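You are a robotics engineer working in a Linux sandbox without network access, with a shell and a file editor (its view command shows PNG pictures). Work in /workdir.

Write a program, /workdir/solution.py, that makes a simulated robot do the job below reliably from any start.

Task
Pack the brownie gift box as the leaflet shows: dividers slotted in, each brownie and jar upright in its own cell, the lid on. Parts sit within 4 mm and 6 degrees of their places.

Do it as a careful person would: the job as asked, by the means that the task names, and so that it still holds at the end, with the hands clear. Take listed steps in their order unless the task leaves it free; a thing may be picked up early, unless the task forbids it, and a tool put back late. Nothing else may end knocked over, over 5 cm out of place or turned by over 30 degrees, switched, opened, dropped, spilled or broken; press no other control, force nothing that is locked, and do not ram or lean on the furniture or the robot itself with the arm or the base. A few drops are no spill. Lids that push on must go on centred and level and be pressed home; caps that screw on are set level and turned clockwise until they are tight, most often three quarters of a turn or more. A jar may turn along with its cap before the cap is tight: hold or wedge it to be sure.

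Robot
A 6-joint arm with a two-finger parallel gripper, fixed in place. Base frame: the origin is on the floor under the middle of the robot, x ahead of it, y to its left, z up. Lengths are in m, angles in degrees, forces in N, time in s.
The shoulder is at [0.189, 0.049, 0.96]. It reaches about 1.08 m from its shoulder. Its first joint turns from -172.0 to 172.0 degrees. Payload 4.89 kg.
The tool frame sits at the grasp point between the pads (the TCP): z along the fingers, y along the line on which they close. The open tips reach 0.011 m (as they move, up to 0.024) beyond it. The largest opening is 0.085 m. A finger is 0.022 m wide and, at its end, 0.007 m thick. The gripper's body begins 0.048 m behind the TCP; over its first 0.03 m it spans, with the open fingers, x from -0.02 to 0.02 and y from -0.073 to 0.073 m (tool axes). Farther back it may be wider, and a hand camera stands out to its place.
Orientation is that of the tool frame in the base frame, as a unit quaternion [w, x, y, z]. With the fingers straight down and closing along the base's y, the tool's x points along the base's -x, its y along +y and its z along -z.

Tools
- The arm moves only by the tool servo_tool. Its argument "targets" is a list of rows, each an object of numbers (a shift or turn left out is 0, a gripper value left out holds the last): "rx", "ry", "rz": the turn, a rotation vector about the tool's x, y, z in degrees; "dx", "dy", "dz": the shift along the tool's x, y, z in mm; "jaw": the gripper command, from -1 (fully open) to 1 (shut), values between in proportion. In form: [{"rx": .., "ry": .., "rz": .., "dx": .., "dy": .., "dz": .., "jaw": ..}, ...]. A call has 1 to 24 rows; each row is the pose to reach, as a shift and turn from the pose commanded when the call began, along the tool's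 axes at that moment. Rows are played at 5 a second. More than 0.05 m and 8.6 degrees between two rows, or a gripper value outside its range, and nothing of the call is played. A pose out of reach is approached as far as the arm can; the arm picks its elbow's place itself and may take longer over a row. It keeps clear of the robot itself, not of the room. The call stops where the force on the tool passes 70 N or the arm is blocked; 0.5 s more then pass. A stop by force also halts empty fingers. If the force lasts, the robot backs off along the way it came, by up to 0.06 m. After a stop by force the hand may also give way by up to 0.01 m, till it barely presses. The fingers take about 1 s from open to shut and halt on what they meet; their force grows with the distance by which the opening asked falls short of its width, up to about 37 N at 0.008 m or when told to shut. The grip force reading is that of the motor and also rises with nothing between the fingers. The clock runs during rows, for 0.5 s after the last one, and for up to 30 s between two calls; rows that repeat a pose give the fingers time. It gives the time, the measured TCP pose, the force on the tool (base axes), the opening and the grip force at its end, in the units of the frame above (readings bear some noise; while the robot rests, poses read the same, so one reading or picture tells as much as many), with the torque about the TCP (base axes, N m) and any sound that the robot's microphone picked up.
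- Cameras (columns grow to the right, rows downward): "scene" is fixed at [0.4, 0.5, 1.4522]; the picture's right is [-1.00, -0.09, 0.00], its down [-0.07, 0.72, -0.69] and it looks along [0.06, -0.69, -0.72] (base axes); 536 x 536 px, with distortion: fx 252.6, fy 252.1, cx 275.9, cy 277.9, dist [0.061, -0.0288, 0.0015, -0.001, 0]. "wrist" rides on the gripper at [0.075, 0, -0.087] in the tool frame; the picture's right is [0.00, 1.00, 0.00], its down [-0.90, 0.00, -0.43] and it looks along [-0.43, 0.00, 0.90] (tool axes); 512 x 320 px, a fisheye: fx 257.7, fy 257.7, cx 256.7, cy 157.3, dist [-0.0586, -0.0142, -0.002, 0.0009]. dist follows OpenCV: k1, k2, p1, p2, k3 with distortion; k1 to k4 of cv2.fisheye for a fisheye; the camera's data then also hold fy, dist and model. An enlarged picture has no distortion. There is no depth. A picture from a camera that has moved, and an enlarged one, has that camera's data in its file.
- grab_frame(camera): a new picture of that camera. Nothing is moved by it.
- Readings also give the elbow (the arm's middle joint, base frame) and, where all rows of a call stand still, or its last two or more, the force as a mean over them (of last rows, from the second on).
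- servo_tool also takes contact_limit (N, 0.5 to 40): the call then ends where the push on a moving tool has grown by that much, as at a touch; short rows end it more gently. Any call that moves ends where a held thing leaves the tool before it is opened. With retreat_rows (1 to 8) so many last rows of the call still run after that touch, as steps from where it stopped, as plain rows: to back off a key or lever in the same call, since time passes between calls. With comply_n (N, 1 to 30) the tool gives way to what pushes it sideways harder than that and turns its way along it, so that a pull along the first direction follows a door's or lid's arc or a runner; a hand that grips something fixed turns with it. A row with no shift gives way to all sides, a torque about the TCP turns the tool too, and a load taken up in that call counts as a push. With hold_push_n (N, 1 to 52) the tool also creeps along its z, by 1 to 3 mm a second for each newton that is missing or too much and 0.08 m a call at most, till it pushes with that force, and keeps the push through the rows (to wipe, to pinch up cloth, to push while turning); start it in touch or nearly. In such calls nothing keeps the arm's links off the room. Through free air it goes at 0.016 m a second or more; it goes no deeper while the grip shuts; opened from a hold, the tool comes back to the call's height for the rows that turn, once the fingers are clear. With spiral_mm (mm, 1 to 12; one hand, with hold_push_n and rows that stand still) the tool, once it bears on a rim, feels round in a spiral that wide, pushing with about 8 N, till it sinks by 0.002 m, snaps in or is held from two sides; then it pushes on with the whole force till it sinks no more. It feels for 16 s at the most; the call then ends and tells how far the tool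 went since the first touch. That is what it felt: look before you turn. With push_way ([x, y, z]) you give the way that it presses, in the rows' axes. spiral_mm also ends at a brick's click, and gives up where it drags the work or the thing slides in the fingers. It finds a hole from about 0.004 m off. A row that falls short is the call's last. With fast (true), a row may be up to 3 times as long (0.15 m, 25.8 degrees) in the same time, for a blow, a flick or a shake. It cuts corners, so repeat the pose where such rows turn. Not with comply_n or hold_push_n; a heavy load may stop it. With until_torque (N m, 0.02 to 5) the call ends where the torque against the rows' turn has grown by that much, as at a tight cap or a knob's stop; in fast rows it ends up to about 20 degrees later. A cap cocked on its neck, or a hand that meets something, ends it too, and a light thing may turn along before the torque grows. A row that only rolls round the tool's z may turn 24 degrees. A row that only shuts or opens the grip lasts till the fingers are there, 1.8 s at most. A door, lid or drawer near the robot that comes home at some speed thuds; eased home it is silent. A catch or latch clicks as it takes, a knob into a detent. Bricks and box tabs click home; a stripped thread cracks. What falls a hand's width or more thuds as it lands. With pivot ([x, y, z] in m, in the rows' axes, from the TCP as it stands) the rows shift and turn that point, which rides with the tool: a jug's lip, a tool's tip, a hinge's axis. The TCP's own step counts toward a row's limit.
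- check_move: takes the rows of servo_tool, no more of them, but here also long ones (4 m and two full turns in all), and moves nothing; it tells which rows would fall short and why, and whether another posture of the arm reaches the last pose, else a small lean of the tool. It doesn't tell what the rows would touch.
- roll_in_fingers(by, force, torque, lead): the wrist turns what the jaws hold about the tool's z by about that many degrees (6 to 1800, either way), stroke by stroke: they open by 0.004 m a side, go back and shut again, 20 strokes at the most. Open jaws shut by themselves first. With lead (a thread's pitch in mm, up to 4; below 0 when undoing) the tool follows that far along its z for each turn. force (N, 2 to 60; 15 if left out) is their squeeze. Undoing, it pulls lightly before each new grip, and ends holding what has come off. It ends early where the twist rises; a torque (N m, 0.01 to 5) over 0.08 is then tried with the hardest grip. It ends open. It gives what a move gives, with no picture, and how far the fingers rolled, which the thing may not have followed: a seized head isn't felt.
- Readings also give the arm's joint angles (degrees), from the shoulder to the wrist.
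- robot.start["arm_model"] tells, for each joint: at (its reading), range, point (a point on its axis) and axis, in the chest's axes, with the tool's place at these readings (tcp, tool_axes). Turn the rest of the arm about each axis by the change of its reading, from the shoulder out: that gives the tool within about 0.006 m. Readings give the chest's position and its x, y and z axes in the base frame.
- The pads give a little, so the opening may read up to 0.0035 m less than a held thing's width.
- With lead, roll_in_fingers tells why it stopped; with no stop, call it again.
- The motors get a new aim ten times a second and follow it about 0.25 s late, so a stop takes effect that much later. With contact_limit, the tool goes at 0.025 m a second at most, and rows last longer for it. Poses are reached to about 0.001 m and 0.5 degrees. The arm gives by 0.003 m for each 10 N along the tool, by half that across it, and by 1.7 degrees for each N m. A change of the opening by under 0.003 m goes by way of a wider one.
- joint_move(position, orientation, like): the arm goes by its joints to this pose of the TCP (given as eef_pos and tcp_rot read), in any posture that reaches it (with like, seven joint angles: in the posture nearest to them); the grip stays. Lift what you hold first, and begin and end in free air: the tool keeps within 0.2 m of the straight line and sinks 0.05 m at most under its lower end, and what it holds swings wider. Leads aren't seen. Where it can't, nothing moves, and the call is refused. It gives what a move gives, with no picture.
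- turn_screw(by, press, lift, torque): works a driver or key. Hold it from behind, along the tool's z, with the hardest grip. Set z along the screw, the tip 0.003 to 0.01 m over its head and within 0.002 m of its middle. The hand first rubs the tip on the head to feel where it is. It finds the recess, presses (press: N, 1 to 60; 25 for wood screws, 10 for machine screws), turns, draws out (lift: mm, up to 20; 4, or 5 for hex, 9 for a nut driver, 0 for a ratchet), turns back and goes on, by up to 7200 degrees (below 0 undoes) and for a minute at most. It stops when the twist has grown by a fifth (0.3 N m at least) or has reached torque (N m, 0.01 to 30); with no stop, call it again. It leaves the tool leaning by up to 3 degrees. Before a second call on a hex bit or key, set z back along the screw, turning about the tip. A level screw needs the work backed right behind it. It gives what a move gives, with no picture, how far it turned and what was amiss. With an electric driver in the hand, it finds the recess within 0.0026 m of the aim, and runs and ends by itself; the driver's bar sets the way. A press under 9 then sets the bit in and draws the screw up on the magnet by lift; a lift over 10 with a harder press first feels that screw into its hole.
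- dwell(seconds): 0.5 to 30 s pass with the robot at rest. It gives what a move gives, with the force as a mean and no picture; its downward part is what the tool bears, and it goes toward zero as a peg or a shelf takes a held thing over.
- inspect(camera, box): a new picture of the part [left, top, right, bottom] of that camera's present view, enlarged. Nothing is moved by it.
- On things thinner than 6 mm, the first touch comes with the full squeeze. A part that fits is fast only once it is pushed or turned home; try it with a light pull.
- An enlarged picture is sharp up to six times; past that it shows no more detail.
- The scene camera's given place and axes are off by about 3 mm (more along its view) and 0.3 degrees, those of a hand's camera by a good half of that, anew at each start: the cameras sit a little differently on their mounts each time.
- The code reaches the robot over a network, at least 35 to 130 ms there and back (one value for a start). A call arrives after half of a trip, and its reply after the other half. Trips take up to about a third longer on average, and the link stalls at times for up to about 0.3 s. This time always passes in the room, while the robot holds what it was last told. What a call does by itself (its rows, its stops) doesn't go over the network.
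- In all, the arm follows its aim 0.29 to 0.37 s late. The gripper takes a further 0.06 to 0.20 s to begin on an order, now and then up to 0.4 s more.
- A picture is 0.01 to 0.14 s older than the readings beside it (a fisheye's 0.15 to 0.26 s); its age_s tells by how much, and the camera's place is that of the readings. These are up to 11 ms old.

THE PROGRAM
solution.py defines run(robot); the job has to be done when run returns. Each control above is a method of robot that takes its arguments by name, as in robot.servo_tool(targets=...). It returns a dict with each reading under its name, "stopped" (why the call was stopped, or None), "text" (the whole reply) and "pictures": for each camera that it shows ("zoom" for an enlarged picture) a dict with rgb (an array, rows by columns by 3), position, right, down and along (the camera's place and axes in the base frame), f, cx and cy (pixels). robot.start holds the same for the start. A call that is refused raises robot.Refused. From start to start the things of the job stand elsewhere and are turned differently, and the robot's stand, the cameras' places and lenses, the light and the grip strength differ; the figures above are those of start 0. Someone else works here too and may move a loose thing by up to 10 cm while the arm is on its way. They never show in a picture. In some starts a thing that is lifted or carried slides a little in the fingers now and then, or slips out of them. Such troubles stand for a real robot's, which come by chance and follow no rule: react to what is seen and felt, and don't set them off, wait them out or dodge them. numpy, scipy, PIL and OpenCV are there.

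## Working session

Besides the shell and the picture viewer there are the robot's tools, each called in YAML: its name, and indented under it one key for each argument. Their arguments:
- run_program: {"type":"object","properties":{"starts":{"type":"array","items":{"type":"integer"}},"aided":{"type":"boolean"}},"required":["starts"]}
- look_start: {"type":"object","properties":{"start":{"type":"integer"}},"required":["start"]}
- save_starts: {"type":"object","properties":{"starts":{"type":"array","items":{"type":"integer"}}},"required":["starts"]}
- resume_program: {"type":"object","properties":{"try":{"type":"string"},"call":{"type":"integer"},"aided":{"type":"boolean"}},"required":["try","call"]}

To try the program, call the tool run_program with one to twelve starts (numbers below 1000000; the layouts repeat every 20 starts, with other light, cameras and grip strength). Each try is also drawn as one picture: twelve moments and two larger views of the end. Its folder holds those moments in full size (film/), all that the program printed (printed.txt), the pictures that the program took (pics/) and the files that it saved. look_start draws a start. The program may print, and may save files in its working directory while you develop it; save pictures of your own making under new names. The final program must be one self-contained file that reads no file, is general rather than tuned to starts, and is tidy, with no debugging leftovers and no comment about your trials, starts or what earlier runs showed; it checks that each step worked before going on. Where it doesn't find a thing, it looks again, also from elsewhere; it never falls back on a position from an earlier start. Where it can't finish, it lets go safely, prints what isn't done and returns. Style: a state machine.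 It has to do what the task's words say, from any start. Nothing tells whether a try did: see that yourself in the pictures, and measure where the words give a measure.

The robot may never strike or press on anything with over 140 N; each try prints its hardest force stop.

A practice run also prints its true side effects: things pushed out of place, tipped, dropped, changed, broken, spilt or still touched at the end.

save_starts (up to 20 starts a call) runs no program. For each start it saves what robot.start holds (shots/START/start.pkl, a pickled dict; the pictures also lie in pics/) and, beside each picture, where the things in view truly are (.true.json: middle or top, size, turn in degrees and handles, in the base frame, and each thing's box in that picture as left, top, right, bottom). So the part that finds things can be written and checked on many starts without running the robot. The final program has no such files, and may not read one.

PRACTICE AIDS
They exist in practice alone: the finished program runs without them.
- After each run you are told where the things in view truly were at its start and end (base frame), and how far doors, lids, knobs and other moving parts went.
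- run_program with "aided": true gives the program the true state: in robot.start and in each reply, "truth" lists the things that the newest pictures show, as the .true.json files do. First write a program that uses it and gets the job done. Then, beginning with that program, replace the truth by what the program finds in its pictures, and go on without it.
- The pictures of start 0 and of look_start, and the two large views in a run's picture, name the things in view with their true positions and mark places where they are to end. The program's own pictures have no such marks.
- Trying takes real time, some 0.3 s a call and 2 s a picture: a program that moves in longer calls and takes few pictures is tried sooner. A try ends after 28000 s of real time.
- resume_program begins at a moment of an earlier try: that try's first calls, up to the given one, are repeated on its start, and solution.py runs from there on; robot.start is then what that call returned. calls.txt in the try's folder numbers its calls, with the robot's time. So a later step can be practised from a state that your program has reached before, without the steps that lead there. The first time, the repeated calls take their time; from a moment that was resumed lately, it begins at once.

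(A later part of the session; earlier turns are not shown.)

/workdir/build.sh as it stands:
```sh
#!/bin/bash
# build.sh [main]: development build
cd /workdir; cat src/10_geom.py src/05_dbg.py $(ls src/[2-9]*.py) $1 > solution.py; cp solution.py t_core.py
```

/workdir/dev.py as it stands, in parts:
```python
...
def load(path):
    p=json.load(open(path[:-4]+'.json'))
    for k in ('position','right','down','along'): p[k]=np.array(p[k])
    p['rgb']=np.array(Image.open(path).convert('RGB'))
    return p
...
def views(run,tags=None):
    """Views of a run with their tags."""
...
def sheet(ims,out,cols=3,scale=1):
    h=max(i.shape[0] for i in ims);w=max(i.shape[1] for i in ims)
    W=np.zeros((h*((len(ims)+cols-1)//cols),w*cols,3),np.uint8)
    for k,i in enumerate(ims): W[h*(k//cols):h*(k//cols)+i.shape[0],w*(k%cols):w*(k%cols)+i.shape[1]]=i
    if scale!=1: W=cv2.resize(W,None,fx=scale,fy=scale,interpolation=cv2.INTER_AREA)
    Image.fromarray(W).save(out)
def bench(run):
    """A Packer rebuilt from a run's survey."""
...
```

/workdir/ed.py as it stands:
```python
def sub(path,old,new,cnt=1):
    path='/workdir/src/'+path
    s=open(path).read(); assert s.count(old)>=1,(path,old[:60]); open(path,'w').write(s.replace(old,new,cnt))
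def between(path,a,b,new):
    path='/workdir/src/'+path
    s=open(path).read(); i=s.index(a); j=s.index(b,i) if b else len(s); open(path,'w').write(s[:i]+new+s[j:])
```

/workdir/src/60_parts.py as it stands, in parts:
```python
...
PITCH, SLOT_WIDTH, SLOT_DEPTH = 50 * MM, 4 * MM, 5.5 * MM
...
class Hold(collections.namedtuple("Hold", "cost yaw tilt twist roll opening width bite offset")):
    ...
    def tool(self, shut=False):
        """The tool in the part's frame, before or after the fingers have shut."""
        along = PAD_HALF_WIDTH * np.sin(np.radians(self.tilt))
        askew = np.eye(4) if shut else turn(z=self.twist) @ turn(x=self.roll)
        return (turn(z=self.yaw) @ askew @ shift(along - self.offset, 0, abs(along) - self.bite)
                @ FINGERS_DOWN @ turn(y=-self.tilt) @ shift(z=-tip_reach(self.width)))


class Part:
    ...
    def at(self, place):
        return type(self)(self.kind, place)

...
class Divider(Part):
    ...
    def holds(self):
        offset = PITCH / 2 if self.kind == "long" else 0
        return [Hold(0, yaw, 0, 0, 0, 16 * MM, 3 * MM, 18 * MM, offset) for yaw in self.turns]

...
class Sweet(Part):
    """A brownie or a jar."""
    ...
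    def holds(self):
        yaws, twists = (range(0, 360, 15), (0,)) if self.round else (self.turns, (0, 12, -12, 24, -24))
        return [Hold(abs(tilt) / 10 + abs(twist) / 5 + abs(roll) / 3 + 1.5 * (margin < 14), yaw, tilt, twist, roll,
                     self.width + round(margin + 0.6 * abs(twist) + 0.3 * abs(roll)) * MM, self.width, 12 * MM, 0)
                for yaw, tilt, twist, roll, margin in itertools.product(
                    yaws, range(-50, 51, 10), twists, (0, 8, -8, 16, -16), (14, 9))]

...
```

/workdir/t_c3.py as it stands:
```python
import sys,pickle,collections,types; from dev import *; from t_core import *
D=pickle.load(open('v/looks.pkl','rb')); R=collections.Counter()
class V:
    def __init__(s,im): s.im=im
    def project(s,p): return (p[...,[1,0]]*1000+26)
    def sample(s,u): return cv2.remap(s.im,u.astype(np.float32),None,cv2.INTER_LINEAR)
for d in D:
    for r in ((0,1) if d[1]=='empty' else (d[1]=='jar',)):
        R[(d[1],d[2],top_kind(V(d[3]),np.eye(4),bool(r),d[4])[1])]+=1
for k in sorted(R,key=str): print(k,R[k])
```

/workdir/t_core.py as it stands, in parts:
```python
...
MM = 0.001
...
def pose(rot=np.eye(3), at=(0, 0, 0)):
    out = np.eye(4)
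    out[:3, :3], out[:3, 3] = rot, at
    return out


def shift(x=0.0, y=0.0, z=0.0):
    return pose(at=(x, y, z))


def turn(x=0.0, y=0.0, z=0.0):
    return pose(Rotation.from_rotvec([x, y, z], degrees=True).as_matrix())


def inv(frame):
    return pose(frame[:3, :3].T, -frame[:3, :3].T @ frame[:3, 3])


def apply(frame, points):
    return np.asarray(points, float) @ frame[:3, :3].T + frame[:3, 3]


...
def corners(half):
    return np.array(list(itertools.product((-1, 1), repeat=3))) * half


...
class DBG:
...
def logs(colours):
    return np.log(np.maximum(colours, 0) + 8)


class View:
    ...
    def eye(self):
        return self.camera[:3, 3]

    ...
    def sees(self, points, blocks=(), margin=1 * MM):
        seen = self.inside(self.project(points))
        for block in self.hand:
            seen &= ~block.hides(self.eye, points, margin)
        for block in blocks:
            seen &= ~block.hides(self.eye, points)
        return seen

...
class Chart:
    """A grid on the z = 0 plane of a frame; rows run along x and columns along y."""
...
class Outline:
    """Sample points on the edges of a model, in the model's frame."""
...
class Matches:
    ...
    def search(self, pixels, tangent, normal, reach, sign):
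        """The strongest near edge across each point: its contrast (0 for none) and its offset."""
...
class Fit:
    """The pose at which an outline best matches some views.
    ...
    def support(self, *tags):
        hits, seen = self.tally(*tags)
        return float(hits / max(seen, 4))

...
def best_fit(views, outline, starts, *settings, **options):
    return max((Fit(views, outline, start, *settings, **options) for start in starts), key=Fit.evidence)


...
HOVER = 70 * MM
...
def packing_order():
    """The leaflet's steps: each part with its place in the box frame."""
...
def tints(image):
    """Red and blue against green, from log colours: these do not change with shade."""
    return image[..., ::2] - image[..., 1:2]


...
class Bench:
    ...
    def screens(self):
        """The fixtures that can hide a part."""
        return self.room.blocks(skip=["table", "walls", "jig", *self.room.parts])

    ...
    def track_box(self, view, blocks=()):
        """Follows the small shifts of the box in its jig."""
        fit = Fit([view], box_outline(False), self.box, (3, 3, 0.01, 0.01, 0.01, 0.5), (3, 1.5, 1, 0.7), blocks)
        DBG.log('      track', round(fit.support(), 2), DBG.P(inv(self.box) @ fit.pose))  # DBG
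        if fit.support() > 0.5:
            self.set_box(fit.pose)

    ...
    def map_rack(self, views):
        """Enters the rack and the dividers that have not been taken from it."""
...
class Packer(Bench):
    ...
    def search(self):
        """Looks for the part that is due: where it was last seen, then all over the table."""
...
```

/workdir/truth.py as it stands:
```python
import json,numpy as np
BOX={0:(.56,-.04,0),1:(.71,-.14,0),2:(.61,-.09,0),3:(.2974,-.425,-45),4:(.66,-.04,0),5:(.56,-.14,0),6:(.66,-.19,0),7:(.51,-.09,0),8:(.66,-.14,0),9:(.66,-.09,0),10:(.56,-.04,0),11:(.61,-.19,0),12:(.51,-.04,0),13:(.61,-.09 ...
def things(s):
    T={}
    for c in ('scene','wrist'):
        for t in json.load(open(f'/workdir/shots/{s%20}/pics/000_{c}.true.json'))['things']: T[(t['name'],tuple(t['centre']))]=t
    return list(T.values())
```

View /workdir/v/a.png

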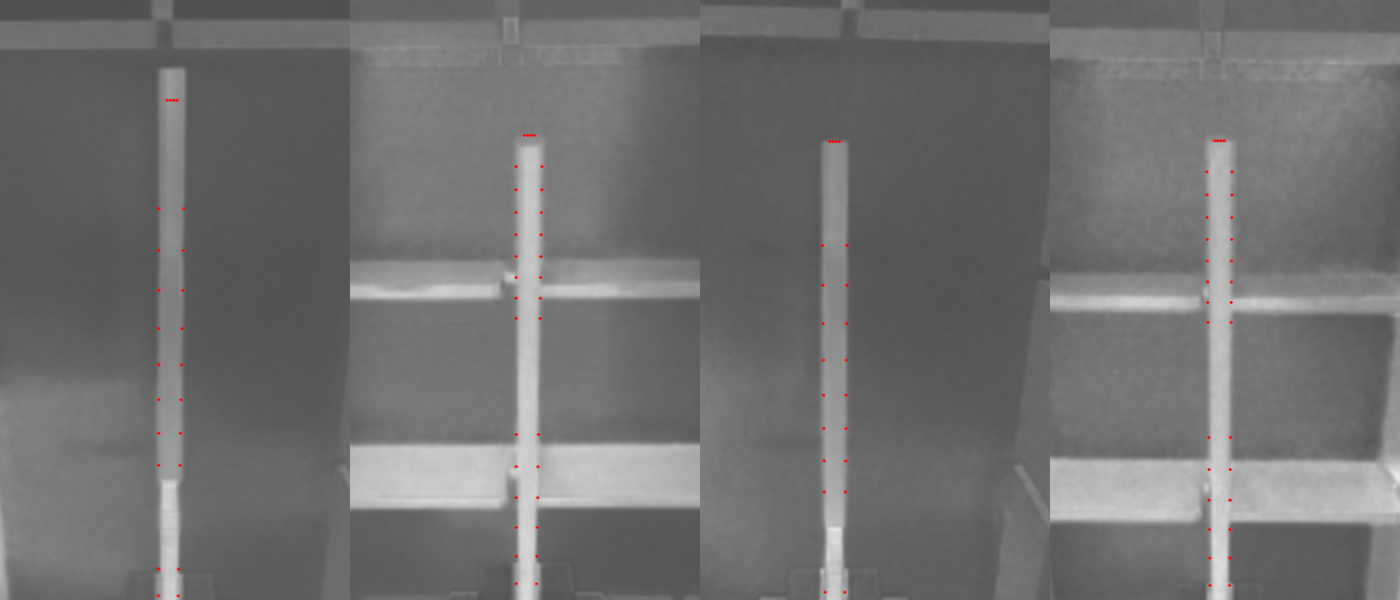

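```bash
cd /workdir && sed -n 88,133p runs/013_start44/log.txt | cut -c1-170; echo; n=$(grep -n "view 74 " runs/013_start41/log.txt | cut -d: -f1); sed -n "$((n-6)),$((n+62))p" runs/013_start41/log.txt | cut -c1-190
python3 - <<'EOF'
from dev import *
ims=[]
for v in views('runs/013_start41',range(74,82)):
    im=cv2.resize(v.rgb,(400,400),interpolation=cv2.INTER_AREA); cv2.putText(im,f'{v.n} {v.tag}',(5,20),0,.6,(255,0,0),2); ims.append(im)
sheet(ims,'v/a.png',4)
EOF
```

```text
      route 20 1
    t88.1 n6 [641.2 315.7 808.9] err[-1.2 -1.8 -2.1] F[0.3, 0.13, -0.23] T[0.0, -0.02, -0.02] w15.7 g0.0    
    t90.2 n3 [641.  316.9 783.6] err[-1.4 -0.6 -2.4] F[0.08, 0.19, -0.19] T[0.03, -0.02, -0.04] w15.7 g0.0 {'contact_limit': 6}   
    t92.0 n3 [641.  317.  783.6] err[-1.1 -0.4 -2. ] F[-0.15, 0.2, 0.07] T[-0.03, -0.01, 0.05] w2.8 g22.8    
    t94.0 n6 [641.7 317.3 856.7] err[-0.4 -0.1  1.1] F[-0.1, -0.2, 0.2] T[0.0, 0.04, 0.03] w2.8 g22.7    
carry long
      route 20 1
    t97.7 n14 [634.7 -38.2 849.6] err[ 0.4 -0.5  0.2] F[0.13, 0.02, -0.01] T[0.0, 0.04, 0.02] w2.8 g23.5    
align long
    view 16 align
      held 0.97 1.0 [-0.7 -0.8 -0. ] [-0.   0.  -0.5]
      track 0.9 [0.1 0.3 0. ] [0. 0. 0.]
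insert long
    t99.8 n6 [635.3 -12.  846.1] err[-0.2  0.6 -0.5] F[0.14, 0.16, -0.1] T[-0.02, 0.01, -0.02] w2.8 g23.3    
    t102.5 n8 [635.5 -13.1 828.7] err[ 0.  -0.5  0.1] F[-0.04, 0.0, 0.02] T[0.0, 0.03, -0.02] w2.8 g22.7 {'contact_limit': 5}   
    t105.2 n10 [634.8 -12.6 819.2] err[-0.7  0.   0.6] F[0.45, 0.09, 0.22] T[-0.01, -0.05, 0.01] w2.8 g23.1 {'contact_limit': 5}   
    t108.3 n12 [634.6 -12.2 786.5] err[-0.9  0.4  4.6] F[-4.41, 0.71, 10.96] T[-0.08, 0.0, -0.02] w2.8 g22.7 {'contact_limit': 12}  stopped in row 12: the force on the to
      insert True [-0.4 -0.9 -0.1] [-0.1  0.  -0.2] -0.1 [ 0.1 -1.7  0.6]
release long
    t109.9 n3 [634.6 -12.2 786.5] err[0. 0. 0.] F[0.27, -0.03, 0.03] T[0.01, 0.02, 0.06] w12.8 g0.0    
    t110.9 n1 [633.4 -12.7 825.4] err[-1.2 -0.5 -1.1] F[-0.2, 0.9, 0.3] T[0.02, -0.03, -0.01] w12.8 g0.0    
check long
      route 20 1
    t113.1 n7 [661.  -52.9 940.8] err[ 0.6  0.3 -0.4] F[0.01, 0.21, -0.06] T[0.02, 0.02, 0.01] w85.4 g0.1    
    view 17 check
      track 0.95 [-0.6  0.9  0. ] [-0. -0. -0.]
SEAT 113 long 0.8 -0.2 0.4 0 
locate long
      plan long 4.1 (0.0, 0.0, 0.0, 0.0, 0.0, 0.016, 0.003, 0.018, 0.025)
      route 20 1
    t117.0 n14 [631.5 286.5 854.9] err[-1.1  1.1 -1.2] F[0.23, 0.26, 0.19] T[0.0, 0.02, -0.02] w29.3 g0.1    
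    view 18 locate
      remeasure long 0.78 0.0 [ 6.  -2.5  0. ] [-0.   0.   0.7] z 0.0047 lean 0.0
      shape 0.59 toffee [0.607 0.296 0.773] 0.26 0.0
      shape 0.57 toffee [0.623 0.304 0.761] 0.68 0.63
grasp long
      plan long 4.1 (0.0, 0.0, 0.0, 0.0, 0.0, 0.016, 0.003, 0.018, 0.025)
      route 20 1
    t120.0 n6 [636.8 280.4 810.9] err[-0.4 -0.2 -0.1] F[0.23, 0.02, 0.05] T[-0.06, 0.01, -0.01] w15.6 g0.0    
    t122.1 n3 [637.2 281.  784.5] err[-0.   0.4 -1.5] F[-0.09, -0.11, -0.07] T[-0.03, -0.01, 0.0] w15.6 g0.0 {'contact_limit': 6}   
    t124.1 n3 [637.2 281.  784.5] err[-0.   0.3 -1.1] F[0.15, 0.2, -0.11] T[0.0, 0.01, 0.0] w3.0 g23.7    
    t125.9 n5 [636.5 280.  857.4] err[-0.7 -0.7  1.8] F[0.6, -0.4, 0.5] T[0.0, 0.0, -0.02] w3.0 g23.3    
carry long
      route 20 1
    t129.6 n14 [686.1 -37.6 850.8] err[0.8 0.3 0.3] F[-0.25, -0.24, -0.05] T[0.0, 0.02, -0.02] w3.0 g22.7    
align long

      track 0.97 [ 0.6 -0.8  0. ] [-0.  0.  0.]
SEAT 530 rasp 0.9 -0.5 0.6 0 
locate raspberry
      plan raspberry 4.8 (9.333, 90.0, -40.0, 0.0, 16.0, 0.06, 0.041, 0.012, 0.0)
      route 20 1
    t533.9 n16 [ 947.1 -537.1  849.5] err[ 0.5 -0.5 -3. ] F[0.33, -0.28, 0.2] T[0.02, 0.04, -0.01] w60.2 g0.1    
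    view 74 locate
      remeasure raspberry 0.94 0.41 [-0.7  2.3  2.3] [-4.1 -4.   1.1] z 0.0027 lean 4.7
grasp raspberry
      plan raspberry 3.9 (9.833, 90.0, -30.0, 0.0, 16.0, 0.055, 0.041, 0.012, 0.0)
      route 20 2
    t540.1 n24 [ 920.6 -503.1  817.8] err[ 0.6 -1.2  0.6] F[0.0, -0.3, -0.1] T[0.0, 0.03, 0.02] w55.3 g0.1    
    t541.6 n4 [ 945.2 -538.7  811.3] err[ 0.2 -0.7  1. ] F[0.52, -0.24, 0.13] T[0.01, 0.05, 0.01] w55.3 g0.1    
    t543.7 n3 [ 945.1 -538.4  785.3] err[ 0.1 -0.4  0. ] F[-0.25, 0.01, -0.29] T[0.01, 0.03, 0.0] w55.3 g0.0 {'contact_limit': 6}   
    t545.4 n3 [ 945.1 -538.4  785.4] err[ 0.1 -0.3  0.1] F[-0.07, 0.0, 0.03] T[-0.01, 0.01, 0.0] w42.4 g12.9    
    t547.2 n6 [ 946.9 -536.9  855.3] err[1.9 1.2 0. ] F[-0.2, -0.7, 0.0] T[0.01, 0.02, 0.0] w42.4 g13.0    
carry raspberry
      route 20 1
    t550.8 n14 [ 656.  -216.4  853.1] err[-0.2  0.6 -1. ] F[-0.38, 0.41, -0.42] T[-0.01, 0.03, 0.03] w42.4 g12.5    
align raspberry
    view 75 align
      held 0.81 0.0 [-0.9 -2.4 -6.9] [-14.4  -0.4   0.3]
insert raspberry
    t553.0 n6 [ 658.9 -216.1  860.2] err[-0.   0.1  0.6] F[0.02, -0.13, -0.34] T[-0.01, -0.01, -0.01] w42.4 g12.8    
    t555.2 n8 [ 659.5 -216.2  842.4] err[0.6 0.  0.8] F[0.31, 0.04, -0.11] T[0.0, 0.02, 0.02] w42.4 g12.8 {'contact_limit': 5}   
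    t557.9 n10 [ 659.2 -215.4  831.7] err[0.3 0.8 0.1] F[-0.01, 0.14, -0.33] T[0.0, -0.01, 0.02] w42.4 g12.5 {'contact_limit': 5}   
    t559.1 n8 [ 659.3 -215.7  830.4] err[ 0.4  0.5 18.6] F[1.2, -0.1, 0.1] T[0.03, 0.0, 0.0] w42.4 g13.1 {'contact_limit': 5}  stopped in row 3: the force on the tool changed by as much as w
      insert True [ 0.6 -0.5 30.8] [-0.3 -0.3  0.1] 18.6 [ 1.2 -0.1  0.1]
SETBACK 559.1 insert raspberry the part did not go in stopped in row 3: the force on [-53. -74.  90.]
recover raspberry
lift_out raspberry
    t561.0 n6 [ 659.1 -215.4  856.9] err[-0.2  0.3  0.9] F[0.0, -0.14, -0.57] T[0.01, 0.02, -0.01] w42.4 g12.8    
carry raspberry
      route 20 1
    t562.4 n3 [ 659.  -216.8  862.8] err[ 0.1 -0.6  0.2] F[-0.09, -0.09, -0.85] T[0.01, -0.03, -0.02] w42.4 g13.4    
align raspberry
    view 76 align
      held 0.75 0.0 [-0.1  1.  -2.7] [-19.2  -7.   -3.6]
insert raspberry
    t564.8 n7 [ 667.  -213.9  861.9] err[-0.9 -0.7  0.4] F[-0.15, 0.2, -0.63] T[-0.02, -0.05, 0.0] w42.4 g13.0    
    t567.1 n8 [ 667.8 -213.6  844.4] err[-0.1 -0.4  0.9] F[0.17, 0.0, -0.39] T[0.0, -0.04, 0.03] w42.4 g13.5 {'contact_limit': 5}   
    t569.8 n10 [ 667.7 -213.6  833.1] err[-0.2 -0.4 -0.4] F[0.08, 0.18, -0.4] T[-0.01, -0.01, 0.01] w42.4 g12.9 {'contact_limit': 5}   
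    t572.0 n9 [ 669.1 -213.4  812.6] err[ 1.2 -0.2  2.1] F[0.2, -0.2, 0.0] T[0.04, -0.02, -0.03] w42.4 g12.4 {'contact_limit': 5}  stopped in row 8: the force on the tool changed by as much 
      insert True [-0.3 -1.3 11.1] [-0.2  0.2  0.1] 2.1 [ 0.2 -0.2  0. ]
release raspberry
    t573.5 n3 [ 669.1 -213.3  812.7] err[0.  0.1 0.1] F[-0.03, -0.03, -0.18] T[-0.02, -0.02, 0.01] w51.2 g0.1    
    t574.4 n1 [ 668.8 -213.4  853.3] err[-0.3  0.   0.7] F[-0.4, 0.0, -0.7] T[-0.02, -0.01, 0.01] w51.2 g0.0    
check raspberry
      route 20 1
    t576.5 n7 [ 609.8 -217.5  881.3] err[-0.3 -0.1  0.8] F[-0.23, 0.01, 0.37] T[0.02, -0.01, 0.0] w85.1 g0.0    
    view 77 check
    view 78 check
      track 1.0 [-2.3  0.1 -0. ] [-0.   0.  -0.5]
SEAT 576 rasp 0.7 -0.3 -1.2 0 UNNAMED
      route 20 1
    t580.9 n17 [ 659.6 -246.8  887. ] err[ 0.2 -0.1 -0.7] F[-0.28, 0.02, 0.15] T[-0.01, 0.0, 0.0] w85.1 g0.0    
    view 79 check
    view 80 check
      track 1.0 [ 0.1 -0.2 -0. ] [ 0.  0. -0.]
SEAT 581 rasp 0.4 -0.3 0.5 0 UNNAMED
      route 20 1
    t586.7 n24 [ 659.  -211.6  889.9] err[ 0.1 -0.6 -0.9] F[-0.1, 0.2, 0.5] T[-0.01, -0.02, -0.01] w85.1 g0.0    
    t588.4 n5 [ 658.7 -207.6  890.5] err[-0.2  0.3 -0.6] F[0.12, -0.13, 0.01] T[-0.02, -0.01, -0.02] w85.1 g0.0    
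    view 81 check
    view 82 check
      track 0.97 [-0.2  0.2  0. ] [-0. -0.  0.]
SEAT 588 rasp 0.5 -1.0 -2.0 1 UNNAMED
SETBACK 588.4 check raspberry the part is not in its place None [-50. -66. 150.]
recover raspberry
```

View /workdir/v/a.png

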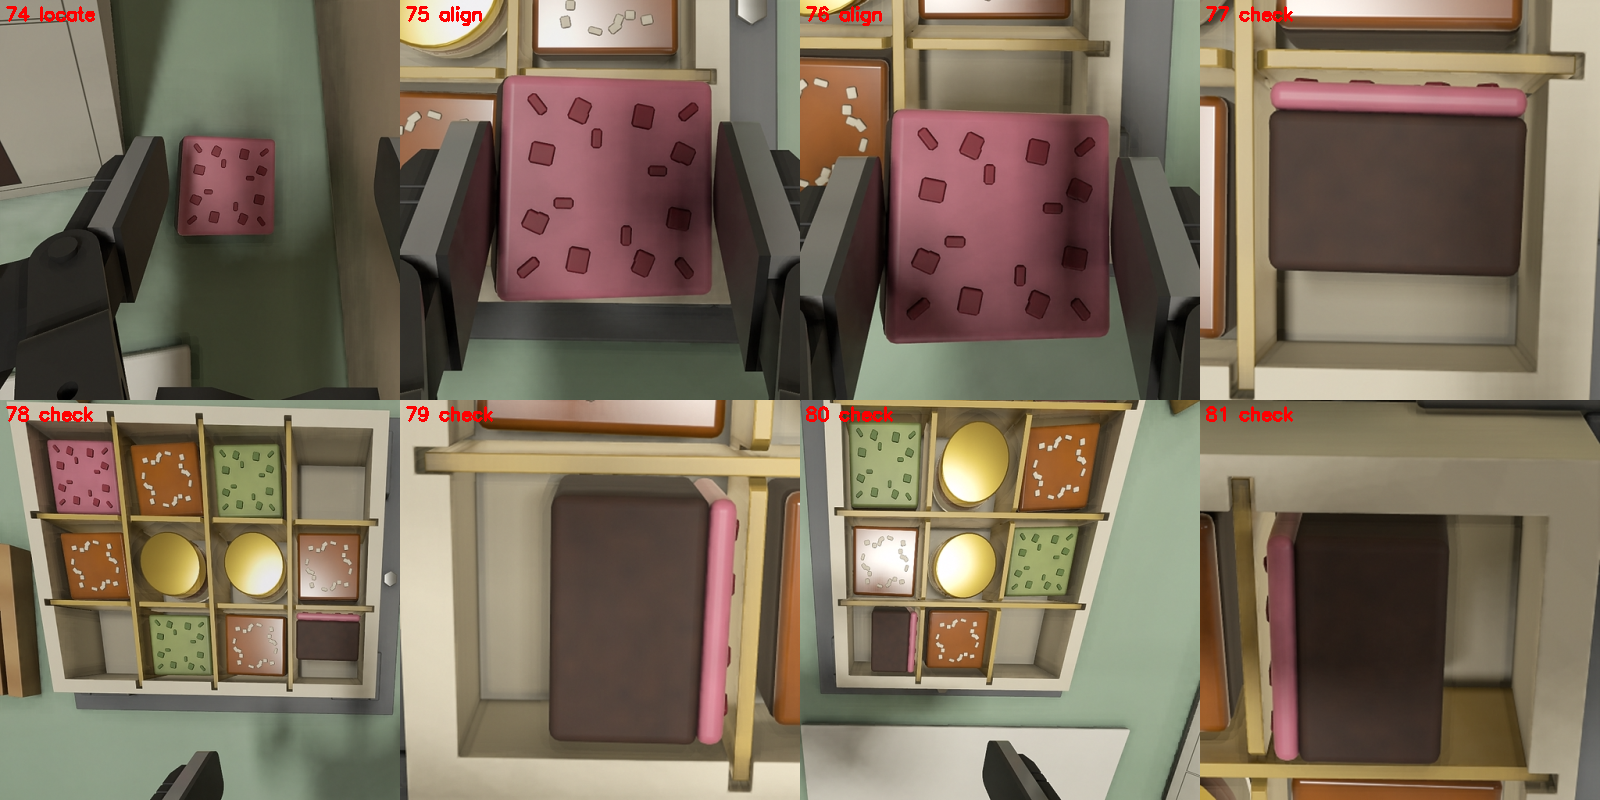

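```bash
cd /workdir && cat > holds.py <<'EOF'
import sys,glob,re
for run in sorted(sum((glob.glob(f'runs/{a}*') for a in sys.argv[1:]),[])):
    log=open(run+'/log.txt').read().split('\n'); cur=None
    for i,l in enumerate(log):
        if l.startswith('grasp'):
            m=re.search(r'plan (\w+) ([\d.]+) \((.*)\)',log[i+1]); cur=None
            if m and m.group(1) not in('long','short'):
                h=eval(m.group(3))
                if h[0]>=1.9: cur=1; print(f'\n{run[5:]} {m.group(1)[:4]} gap{m.group(2)} tilt{h[2]:.0f} tw{h[3]:.0f} roll{h[4]:.0f}',end=' ')
        elif cur and l.strip().startswith('held'): print('|',re.sub(r'\s+',' ',l[11:]),end=' ')
        elif cur and l.startswith('SEAT'): print('| S',*l.split()[3:],end=' ')
        elif cur and l.startswith('SETBACK'): print('| X',l.split()[2],end=' ')
EOF
python3 holds.py 012 013; echo; python3 - <<'EOF'
from dev import *
ims=[v.rgb for v in views('runs/013_start44',(15,18))]
sheet(ims,'v/a.png',2)
EOF
```

```text
012_start21 toff gap14.3 tilt30 tw0 roll0 | X carry 
012_start21 toff gap5.1 tilt20 tw0 roll0 | 1.0 0.0 [-0.3 0.2 1. ] [-0. 0. -0.6] 
012_start21 rasp gap4.3 tilt-40 tw-12 roll8 | 0.84 0.0 [ 0.2 -0.8 -1.5] [-3. -2.4 4.9] 
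012_start21 lid gap25.8 tilt-20 tw0 roll0 | X grasp | X locate 
012_start21 lid gap26.9 tilt20 tw0 roll0 | X grasp 
012_start21 lid gap27.0 tilt20 tw0 roll0 | X grasp 
012_start21 lid gap27.2 tilt20 tw0 roll0 | X grasp | X locate 
012_start21 lid gap27.0 tilt20 tw0 roll0 | X grasp 
012_start21 lid gap8.3 tilt-50 tw0 roll0 | 0.83 0.0 [-0.3 1.8 -0.7] [ 0.2 -1.1 -0.2] | X insert 
012_start24 jar gap16.2 tilt30 tw0 roll0 | 0.94 0.0 [-0.3 0.3 -0.7] [-1. -0.9 0. ] 
012_start24 pist gap5.9 tilt-20 tw12 roll-8 | 0.95 0.0 [ 0.2 -0.6 0.4] [ 8.6 0.9 -3.7] 
012_start24 rasp gap6.7 tilt20 tw0 roll0 | 0.97 0.0 [-0.8 -1.5 -0.1] [ 0.5 0.3 -0.5] 
012_start38 toff gap7.4 tilt20 tw0 roll0 | 0.99 0.0 [0.4 0.8 1. ] [ 0.2 0.4 -0.8] 
012_start38 toff gap5.7 tilt30 tw-12 roll0 | 0.87 0.0 [ 0.1 -2.5 -0.2] [-2.3 -0.8 -0.1] 
012_start38 blon gap14.5 tilt30 tw0 roll0 | 0.96 0.0 [-0.6 -0.3 0.1] [-0.4 0. -0.2] 
013_start41 toff gap5.4 tilt0 tw0 roll8 | X grasp 
013_start41 toff gap13.5 tilt30 tw0 roll0 | 1.0 0.0 [ 0.1 1.4 -0.1] [0.3 0.7 0. ] | S 1.0 1.5 0.4 0 UNNAMED | S 1.0 1.3 0.0 0 
013_start41 rasp gap3.9 tilt-30 tw0 roll16 | 0.81 0.0 [-0.9 -2.4 -6.9] [-14.4 -0.4 0.3] | X insert | 0.75 0.0 [-0.1 1. -2.7] [-19.2 -7. -3.6] | S 0.7 -0.3 -1.2 0 UNNAMED | S 0.4 -0.3 0.5 0 UNNAMED | S 0.5 -1.0 -2.0 1 UNNAMED | X check | X search | X search | X search | X search | X search | X search 
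013_start42 jar gap11.2 tilt30 tw0 roll0 | 0.9 0.0 [ 2.2 -0.5 0.1] [-0.3 -0.3 0.1] | S 0.7 1.5 1.6 0 
013_start42 toff gap5.9 tilt10 tw-12 roll0 | X grasp 
013_start42 toff gap5.7 tilt10 tw0 roll-8 | X grasp 
013_start42 rasp gap10.0 tilt-20 tw12 roll0 | 0.99 0.0 [-1.1 0.5 -1. ] [ 2.1 -2.6 -7.5] | S 0.8 -0.9 2.0 3 
013_start44 jar gap13.8 tilt30 tw0 roll0 | 0.92 0.0 [0.9 0.3 0. ] [ 0. -0.2 0. ] | S 0.8 -2.1 -2.2 0 | S 0.7 -1.6 -1.0 0 
013_start44 pist gap2.2 tilt-20 tw0 roll-16 | 1.0 0.0 [-0.4 -0.8 -1.3] [15.5 0. -0.5] | S 1.0 3.1 -3.0 0 | S 0.9 -0.7 -1.0 0 
013_start44 rasp gap11.4 tilt30 tw0 roll0 | 0.99 0.0 [-0.7 0.3 -0.6] [ 0.4 0.3 -0.3] | S 0.9 0.3 0.3 0 
013_start45 toff gap5.1 tilt30 tw-12 roll0 | 0.97 0.0 [-0.3 -0.8 -0.9] [-3. -1.6 0.9] | S 1.0 -0.5 -0.6 0 UNNAMED | S 1.0 -0.6 -0.7 0 
013_start45 pist gap10.6 tilt30 tw-12 roll0 | 0.94 0.0 [-0.3 0. -0.3] [-0.4 0.3 4.4] | S 1.0 -0.9 1.1 -2 
013_start45 rasp gap4.4 tilt30 tw0 roll0 | 1.0 0.0 [-1. -0.9 -1.1] [-0.4 0.1 0.1] | S 0.8 -0.6 -0.6 1 
013_start47 toff gap5.0 tilt10 tw-12 roll0 | X grasp 
013_start47 toff gap10.0 tilt20 tw0 roll0 | 0.97 0.0 [1.9 0.2 0.8] [-0.2 -0.8 0.7] | S 1.0 -2.4 0.6 0 UNNAMED | S 1.0 -2.6 0.8 0 
013_start47 toff gap19.5 tilt20 tw0 roll0 | 1.0 0.0 [ 0.5 -0.1 0.8] [-0.1 0.3 0.8] | S 1.0 1.6 -0.9 0 UNNAMED | S 0.9 1.5 -1.1 0 
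013_start47 pist gap4.9 tilt30 tw12 roll0 | 0.89 0.0 [-0.3 1. -0.3] [-0.1 0.3 0.1] | S 0.9 -0.7 1.8 2 
013_start58 toff gap8.4 tilt20 tw0 roll0 | 0.88 0.0 [ 2.8 -0.7 3.6] [ 0.8 2. -0.7] | S 1.0 -2.4 -2.5 2 UNNAMED | S 1.0 -2.4 -2.2 2 | S 1.0 -0.8 -1.0 0 
013_start58 toff gap5.0 tilt0 tw12 roll8 | X grasp 
013_start58 toff gap5.0 tilt10 tw12 roll0 | X grasp 
013_start58 toff gap4.8 tilt30 tw-12 roll0 | X grasp 
013_start58 toff gap4.7 tilt30 tw-12 roll0 | 1.0 0.0 [-0.9 -0.9 0.2] [ 0. -0.6 0. ] | S 0.9 -0.4 0.3 1 UNNAMED | S 0.9 -0.5 -0.4 1 
013_start58 blon gap13.8 tilt30 tw0 roll0 | 0.96 0.0 [ 0.3 -0.4 -0.1] [-0.5 0. -0.1] | S 0.7 1.1 1.9 -1 
```

View /workdir/v/a.png

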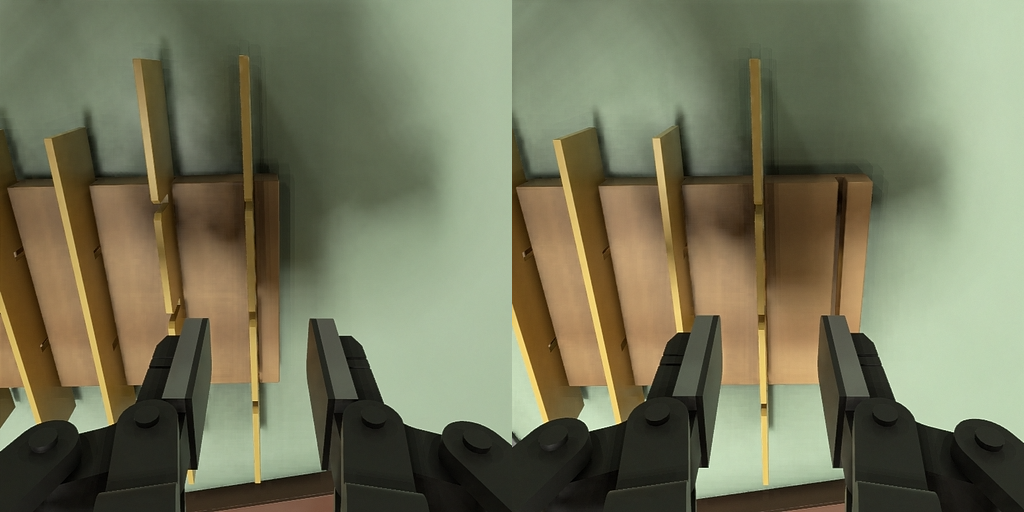

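```bash
cd /workdir && cp -r src src_013 && python3 - <<'EOF'
from ed import *
between('60_parts.py','''        outline = Outline()
        for side in (1, -1):
            for start in np.arange(-2, 2) * PITCH:''','''    def holds(self):
        offset = PITCH / 2''','''        outline = Outline()
        for side in (1, -1):
            for start in np.arange(-2, 2) * PITCH:
                a, b = np.clip([start + 6 * MM, start + PITCH - 6 * MM], 9 * MM - length, length - 9 * MM)
                outline.line((a, side * skin, 0), (b, side * skin, 0), 8, (0, side, 0), tag="top")
            for end in (length, -length):
                outline.line((0.92 * end, side * skin, 0), (end, side * skin, 0), 3, (0, side, 0), tag="tip")
            outline.line((side * length, -skin / 2, 0), (side * length, skin / 2, 0), 4, (side, 0, 0),
                         tag="end", face=(side, 0, 1))
        return outline

''')
between('60_parts.py','''    def fit_standing(self, views, blocks):
        starts = [self.pose @ shift(x * MM, y * MM) for x in (0, 6, -6)''','''class Sweet(Part):''','''    def fit_ends(self, views, start, spread, reaches, blocks=()):
        """Slides the outline along the divider until it ends where the divider does."""
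        fits = {x: Fit(views, self.outline, start @ shift(x * MM), spread, reaches, blocks) for x in range(-12, 13, 4)}
        return fits[max(fits, key=lambda x: sum(map(fits[x].support, ("top", "tip", "end"))) - abs(x) / 100)]

    def fit_standing(self, views, blocks):
        starts, spread = [self.pose @ shift(y=y * MM) for y in (0, 3, -3, 6, -6)], (4, 4, 0.3, 0.01, 0.01, 2)
        rough = best_fit(views, self.outline, starts, (0.01, *spread[1:]), (4, 2.5, 1.2), blocks)
        return self.fit_ends(views, rough.pose, spread, (2.5, 1.2, 0.8), blocks)

    def fit_held(self, view):
        return self.fit_ends([view], self.pose, (3, 2, 0.01, 0.01, 0.01, 1), (2.5, 1.2, 0.6, 0.4))


''')
EOF
./build.sh; cat > t_h.py <<'EOF'
import sys,glob,re; from dev import *; from t_core import *
DBG.log=lambda *a:None
for run in sorted(glob.glob('runs/013*')+glob.glob('runs/012*')):
    log=open(run+'/log.txt').read().split('\n'); L={}; M={}
    for i,l in enumerate(log):
        if l.startswith('align') and l.split()[1] in('long','short'): L[int(log[i+1].split()[1])]=(l.split()[1],log[i+2])
        if 'remeasure long' in l or 'remeasure short' in l: M[int(log[i-1].split()[1])]=(l.split()[1],l)
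    out=[]
    for v in views(run,list(L)+list(M)):
        kind,line=(L|M)[v.n]; p=Divider(kind,np.eye(4)); p=p.at(shift(z=-HOVER*(v.n in M))@v.tool@inv(p.holds()[0].tool(True)))
        f=p.fit_held(v) if v.n in L else p.fit_standing([v],())
        e=inv(p.pose)@f.pose; out.append(f'{"HS"[v.n in M]}{v.n}:{f.support("top")*10:.0f}/{f.support("tip")*10:.0f}/{f.support("end")*10:.0f} {e[0,3]*1000:.1f}')
    print(run[-2:],' '.join(out))
EOF
python3 t_h.py; cat t_c.py
```

```text
21 S13:9/8/9 -1.2 H14:8/9/10 -1.0 H15:9/9/10 -0.7 S17:9/8/9 -0.8 H18:9/10/10 -0.1 S20:9/9/9 -1.5 H21:9/7/10 -1.6 S23:9/8/9 -0.4 H24:8/8/10 -1.0 S26:9/9/9 -0.1 H27:8/8/10 -0.1
24 S13:9/10/10 3.1 H14:10/9/10 -0.5 H15:9/10/10 1.0 S17:10/9/9 1.7 H18:10/10/10 0.0 H19:10/10/10 -0.7 H20:10/10/10 0.5 H21:10/10/10 3.5 S23:6/5/6 4.0 H24:9/7/10 -1.4 H25:9/7/10 -1.7 H26:9/8/10 -1.6 S28:9/9/9 0.3 H29:9/8/10 -1.6 H30:9/10/10 0.5 S32:10/9/9 1.9 H33:9/7/10 -2.8
26 S13:10/9/10 0.2 H14:9/9/10 0.2 S16:10/8/9 1.7 H17:10/9/10 -0.6 H18:10/9/10 -1.8 S20:10/8/10 2.1 S22:10/8/9 2.8 H23:9/9/10 -0.6 S25:10/7/8 1.9 H26:8/9/9 -1.0
38 S13:10/9/8 0.8 H14:9/9/10 -1.1 S16:10/9/10 0.3 H17:9/9/10 0.3 S19:9/9/10 -0.6 H20:9/10/10 0.3 S22:9/8/10 -1.4 H23:9/9/10 0.3 H24:9/9/10 0.5 S26:9/9/10 -0.6 H27:9/7/10 -1.0 H28:9/7/10 -1.7
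41 S13:10/9/10 1.8 H14:10/10/10 1.1 S16:10/9/10 1.4 H17:10/10/10 -0.8 S19:10/9/10 2.7 H20:9/9/10 0.1 S22:9/9/10 1.0 H23:9/9/10 1.2 S25:9/9/10 3.0 H26:9/9/10 -0.4
42 S13:10/9/10 0.1 H14:10/10/10 -1.3 S16:10/9/9 0.4 H17:10/10/10 0.5 S19:10/9/8 0.1 H20:9/6/8 0.7 S22:10/9/9 1.1 H23:9/8/10 0.2 S25:9/8/10 1.3 H26:9/9/10 -0.1
44 S13:10/10/10 -1.7 S15:9/10/10 -2.5 H16:10/10/10 0.9 S18:7/7/10 0.3 H19:10/10/10 -7.2 H20:10/7/10 -8.8 H21:10/10/10 -6.2 S23:9/9/10 -0.5 H24:9/8/10 2.0 H25:9/7/9 2.0 S27:10/9/10 0.2 H28:9/9/10 1.0 S30:10/8/10 1.6 H31:9/8/9 0.8 H32:9/9/10 0.7
45 S13:10/9/9 -1.0 H14:9/9/10 0.1 S16:10/9/8 -1.0 H17:9/9/10 -0.7 S19:10/9/9 0.1 H20:9/8/10 -1.0 H21:9/8/10 -0.3 S23:10/9/8 0.5 H24:9/9/10 -0.2 S26:10/9/10 1.9 H27:9/9/10 -0.7
47 S13:10/9/10 3.8 H14:9/10/10 2.0 S16:10/8/10 2.1 H17:9/10/10 1.3 H18:9/10/10 -0.2 S20:10/9/9 1.6 H21:9/9/10 1.8 S23:10/9/10 0.8 H24:9/9/10 -1.6 H25:9/8/10 -1.6 S27:10/7/8 0.4 H28:9/10/10 -0.9
58 S13:10/8/8 -1.1 H14:9/10/10 0.4 S16:10/7/8 -0.6 H17:10/10/10 -0.7 S19:10/7/8 -0.8 H20:9/9/10 -1.4 S22:10/9/9 0.2 H23:9/9/9 -0.2 S25:10/9/10 0.3 H26:9/9/10 0.4 H27:9/9/10 0.4
import sys,pickle; from dev import *; from t_core import *
import truth
KIND={'toffee sauce jar':'jar','toffee brownie':'toffee','pistachio brownie':'pistachio','raspberry brownie':'raspberry','blondie':'blondie'}
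data=[]
for run in sys.argv[1:]:
    b=bench(run); s=int(run.split('start')[1])
    for t in truth.things(s):
        if t['name'] not in KIND: continue
        k=KIND[t['name']]; P=shift(*t['centre'])@shift(z=.017 if k=='jar' else .015)@turn(z=t['yaw'])
        for v in b.sv:
            if v.sees(apply(P,corners([.02,.02,0])),b.screens()).all():
                g=Chart(P,(-.026,.0261),(-.026,.0261),MM).points
                data.append((run,k,'sv',v.sample(v.project(g)),b.white,(0,1,0)))
    order=packing_order()[5:17]
    log=open(run+'/log.txt').read().split('\n'); n=0; cur=None; idx={}
    seen=-1; last=None
    for l in log:
        if l.startswith('release') and l.split()[1] not in('long','short','lid'): seen+=1
        if l.strip().startswith('view') and l.split()[2]=='check' and seen>=0: idx[int(l.split()[1])]=seen
    for v in b.all:
        if v.n in idx and idx[v.n] in (1,4,7,9,10,11) and v.n<b.all[-1].n:
            for j,p in enumerate(order):
                P=b.box@p.pose; g=Chart(P,(-.026,.0261),(-.026,.0261),MM).points
                if v.sees(apply(P,corners([.015,.015,0]))).all():
                    data.append((run,p.kind if j<=idx[v.n] else 'empty','box',v.sample(v.project(g)),b.white,(0,1,0)))
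pickle.dump(data,open('v/looks.pkl','wb'))
for k in ('jar','toffee','pistachio','raspberry','blondie','empty'):
  for w in ('sv','box'):
    L=np.array([d[5] for d in data if d[1]==k and d[2]==w])
    if len(L): print(k,w,len(L),'hue',np.percentile(L[:,0],[0,5,50,95,100]).round(),'sat',np.percentile(L[:,1],[0,5,50,95,100]).round(2),'spk',np.percentile(L[:,2],[0,5,50,95,100]).round(3))
ims=[]
for k in ('jar','toffee','pistachio','raspberry','blondie','empty'):
    D=sorted([d for d in data if d[1]==k],key=lambda d:d[5][1]); ims+=[np.clip(D[i][3],0,255).astype(np.uint8) for i in list(range(6))+list(np.linspace(6,len(D)-1,8).astype(int))]
sheet(ims,'v/a.png',14,1.7)
```

```bash
cd /workdir && cat > t_c.py <<'EOF'
import sys,pickle; from dev import *; from t_core import *
import truth
DBG.log=lambda *a:None
KIND={'toffee sauce jar':'jar','toffee brownie':'toffee','pistachio brownie':'pistachio','raspberry brownie':'raspberry','blondie':'blondie'}
data=[]
def add(run,k,w,v,P,b): data.append((run,k,w,v.sample(v.project(Chart(P,(-.026,.0261),(-.026,.0261),MM).points)),b.white,v.n))
rng=np.random.default_rng(0)
for run in sys.argv[1:]:
    b=bench(run); s=int(run.split('start')[1])
    for t in truth.things(s):
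        if t['name'] not in KIND: continue
        k=KIND[t['name']]; P=shift(*t['centre'])@shift(z=.017 if k=='jar' else .015)@turn(z=t['yaw'])
        for v in b.sv:
            if v.sees(apply(P,corners([.02,.02,0])),b.screens()).all(): add(run,k,'sv',v,P,b)
    b.map_rack(b.sv)
    order=packing_order()[5:17]
    log=open(run+'/log.txt').read().split('\n'); idx={}; seen=-1; first=None
    for i,l in enumerate(log):
        if l.startswith('locate jar') and first is None: first=i
        if l.startswith('release') and l.split()[1] not in('long','short','lid'): seen+=1
        if l.strip().startswith('view') and l.split()[2]=='check' and 0<=seen<12 and log[i+1].strip().startswith('view') and log[i+3].startswith('SEAT'):
            w=log[i+3].split(); idx[int(l.split()[1])]=(seen,float(w[4])*MM,float(w[5])*MM,float(w[6]),float(w[3]))
    for v in b.all:
        if v.n in idx and idx[v.n][4]>.6:
            j,x,y,a,_=idx[v.n]; b.track_box(b.all[b.all.index(v)+1]); add(run,order[j].kind,'box',v,b.box@order[j].pose@shift(x,y)@turn(z=a),b)
            if j<9:
                P=b.box@order[-1].pose
                if b.all[b.all.index(v)+1].sees(apply(P,corners([.02,.02,0]))).all(): add(run,'empty','box',b.all[b.all.index(v)+1],P,b)
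        if v.tag in('locate','search') and v.n>30:
            for _ in range(6):
                P=b.rack@shift(*rng.uniform(-1,1,2)*(.04,.07),-.015)@turn(z=rng.choice([0,0,rng.uniform(0,90)]))
                if v.sees(apply(P,corners([.02,.02,0]))).all(): add(run,'empty','rack',v,P,b)
pickle.dump(data,open('v/looks.pkl','wb'))
EOF
python3 t_c.py runs/013* runs/012_start{21,24,38} runs/011*; python3 t_c3.py; python3 - <<'EOF'
import pickle,numpy as np; from dev import *
D=pickle.load(open('v/looks.pkl','rb')); ims=[]
for k,w in (('toffee','box'),('toffee','box'),('toffee','sv'),('empty','rack'),('empty','box'),('blondie','box')):
    L=[d for d in D if d[1]==k and d[2]==w]; idx=np.random.permutation(len(L))[:14]
    ims+=[np.clip(L[i%len(L)][3],0,255).astype(np.uint8) for i in np.resize(idx,14)]
sheet(ims,'v/a.png',14,2)
EOF
```

```text
('blondie', 'box', 'blondie') 11
('blondie', 'sv', 'blondie') 14
('empty', 'box', 'jar') 60
('empty', 'box', 'toffee') 1
('empty', 'box', None) 61
('empty', 'rack', 'jar') 97
('empty', 'rack', 'toffee') 147
('empty', 'rack', None) 112
('jar', 'box', 'jar') 20
('jar', 'sv', 'jar') 30
('pistachio', 'box', 'pistachio') 15
('pistachio', 'sv', 'pistachio') 31
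('raspberry', 'box', 'raspberry') 11
('raspberry', 'box', None) 1
('raspberry', 'sv', 'raspberry') 27
('toffee', 'box', 'toffee') 39
('toffee', 'sv', 'toffee') 55
```

View /workdir/v/a.png

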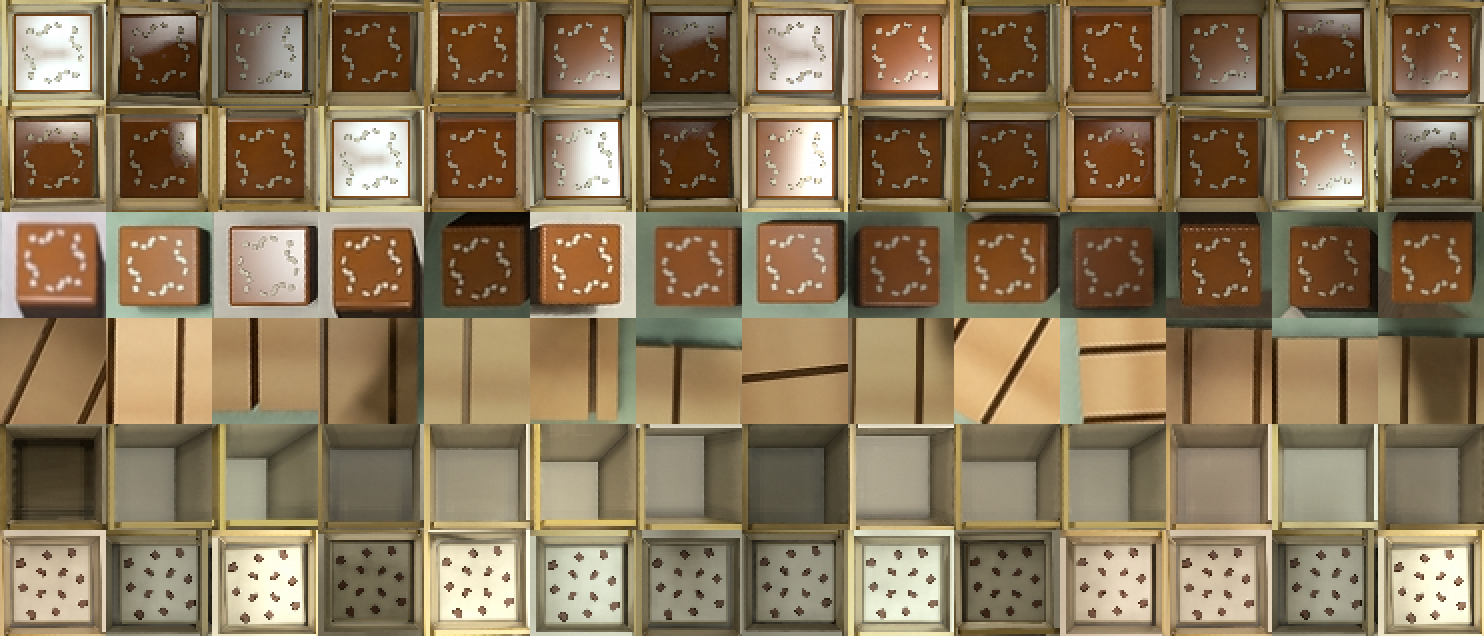

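```bash
cd /workdir && sed -i 's/Chart(P,(-.026,.0261),(-.026,.0261),MM)/Chart(P,(-.02575,.026),(-.02575,.026),MM\/2)/' t_c.py && python3 t_c.py runs/013* runs/012_start{21,24,38} runs/011* && cat > t_c5.py <<'EOF'
import pickle,collections; from dev import *; from t_core import *
D=pickle.load(open('v/looks.pkl','rb')); R=collections.defaultdict(list)
g=np.stack(np.meshgrid(np.arange(-19.5,20),np.arange(-19.5,20),indexing='ij'),-1); reach=np.abs(g).max(-1)
for d in D:
    c=logs(cv2.resize(d[3][12:92,12:92],(40,40),interpolation=cv2.INTER_AREA)); tint=tints(c)-d[4]
    dev_=c-median_filter(c,(9,9,1)); inner=reach<16
    f=[]
    for thr in (.08,.12):
        m=(np.abs(dev_).max(-1)>thr)&inner
        n,lab,st,_=cv2.connectedComponentsWithStats(m.astype(np.uint8)); a=st[1:,4]; small=(a>=2)&(st[1:,2:4].max(1)<=14); f.append(small.sum())
    main=np.median(tint[inner],0); dark=np.percentile(dev_[...,1][inner],4)
    border=tint[reach<20]; bm=np.median(border[np.argsort(np.hypot(*border.T))[-60:]],0)
    R[d[1],d[2]].append(f+[dark,np.hypot(*main),np.degrees(np.arctan2(main[1],main[0])),np.hypot(*bm),np.degrees(np.arctan2(bm[1],bm[0]))])
for k in sorted(R):
    a=np.array(R[k]); print(k,len(a),*[f'{n}{np.percentile(a[:,i],[0,10,50,100]).round(r).tolist()}'.replace('.0,',',').replace(' ','') for i,(n,r) in enumerate((('n8',0),('n12',0),('dark',2),('sat',2),('hue',0),('bs',2),('bh',0)))])
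EOF
python3 t_c5.py
```

```text
('blondie', 'box') 11 n8[12,12,12,13.0] n12[12,12,12,13.0] dark[-0.95,-0.93,-0.82,-0.77] sat[0.07,0.07,0.08,0.2] hue[-89,-82,-76,-60.0] bs[0.28,0.29,0.31,0.51] bh[-47,-46,-36,-33.0]
('blondie', 'sv') 14 n8[12,12,12,13.0] n12[12,12,12,12.0] dark[-1.01,-0.97,-0.81,-0.45] sat[0.07,0.07,0.09,0.19] hue[-119,-110,-78,-61.0] bs[0.21,0.25,0.35,0.53] bh[-71,-63,-55,-48.0]
('empty', 'box') 61 n8[0,0,0,7.0] n12[0,0,0,4.0] dark[-0.29,-0.26,-0.21,-0.01] sat[0.09,0.1,0.11,0.33] hue[-73,-72,-67,-58.0] bs[0.21,0.22,0.24,0.46] bh[-70,-69,-68,-63.0]
('empty', 'rack') 178 n8[0,0,1,6.0] n12[0,0,0,11.0] dark[-1.69,-1.28,-0.78,-0.01] sat[0.26,0.3,0.33,0.47] hue[-67,-65,-59,-50.0] bs[0.39,0.48,0.82,1.35] bh[-69,-66,-62,-49.0]
('jar', 'box') 20 n8[4,4,6,12.0] n12[4,5,7,13.0] dark[-0.22,-0.15,-0.07,-0.03] sat[0.03,0.12,0.87,0.98] hue[-100,-80,-78,-2.0] bs[0.8,0.81,1.01,1.09] bh[-78,-77,-76,-75.0]
('jar', 'sv') 30 n8[0,2,5,10.0] n12[0,2,4,9.0] dark[-0.19,-0.11,-0.07,-0.02] sat[0.05,0.41,0.77,1.07] hue[-168,-84,-78,-74.0] bs[0.47,0.73,0.85,1.12] bh[-83,-81,-77,-66.0]
('pistachio', 'box') 15 n8[10,13,16,23.0] n12[15,16,16,18.0] dark[-0.45,-0.43,-0.41,-0.32] sat[0.24,0.25,0.26,0.53] hue[-104,-104,-102,-97.0] bs[0.55,0.56,0.63,0.9] bh[-105,-104,-93,-84.0]
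('pistachio', 'sv') 31 n8[10,12,14,18.0] n12[12,13,16,17.0] dark[-0.46,-0.4,-0.36,-0.27] sat[0.28,0.32,0.43,0.51] hue[-105,-102,-100,-96.0] bs[0.45,0.5,0.68,0.82] bh[-111,-106,-103,-98.0]
('raspberry', 'box') 12 n8[0,13,15,20.0] n12[0,15,16,18.0] dark[-0.77,-0.73,-0.69,-0.07] sat[0.18,0.27,0.35,0.53] hue[-24,8,15,19.0] bs[0.52,0.62,0.69,0.92] bh[6,7,9,16.0]
('raspberry', 'sv') 27 n8[12,13,15,17.0] n12[14,15,16,17.0] dark[-0.84,-0.8,-0.66,-0.5] sat[0.33,0.4,0.46,0.58] hue[2,9,14,17.0] bs[0.6,0.65,0.79,1.05] bh[1,7,11,15.0]
('toffee', 'box') 39 n8[1,1,6,16.0] n12[0,3,9,15.0] dark[-0.26,-0.23,-0.12,-0.06] sat[0.01,0.03,0.39,1.03] hue[-58,-57,-37,53.0] bs[0.91,1.06,1.17,1.32] bh[-66,-65,-62,-57.0]
('toffee', 'sv') 55 n8[0,0,2,14.0] n12[0,0,2,15.0] dark[-0.25,-0.12,-0.08,-0.03] sat[0.02,0.1,0.7,0.85] hue[-78,-55,-51,-13.0] bs[0.4,0.64,0.87,1.04] bh[-62,-59,-56,-37.0]
```

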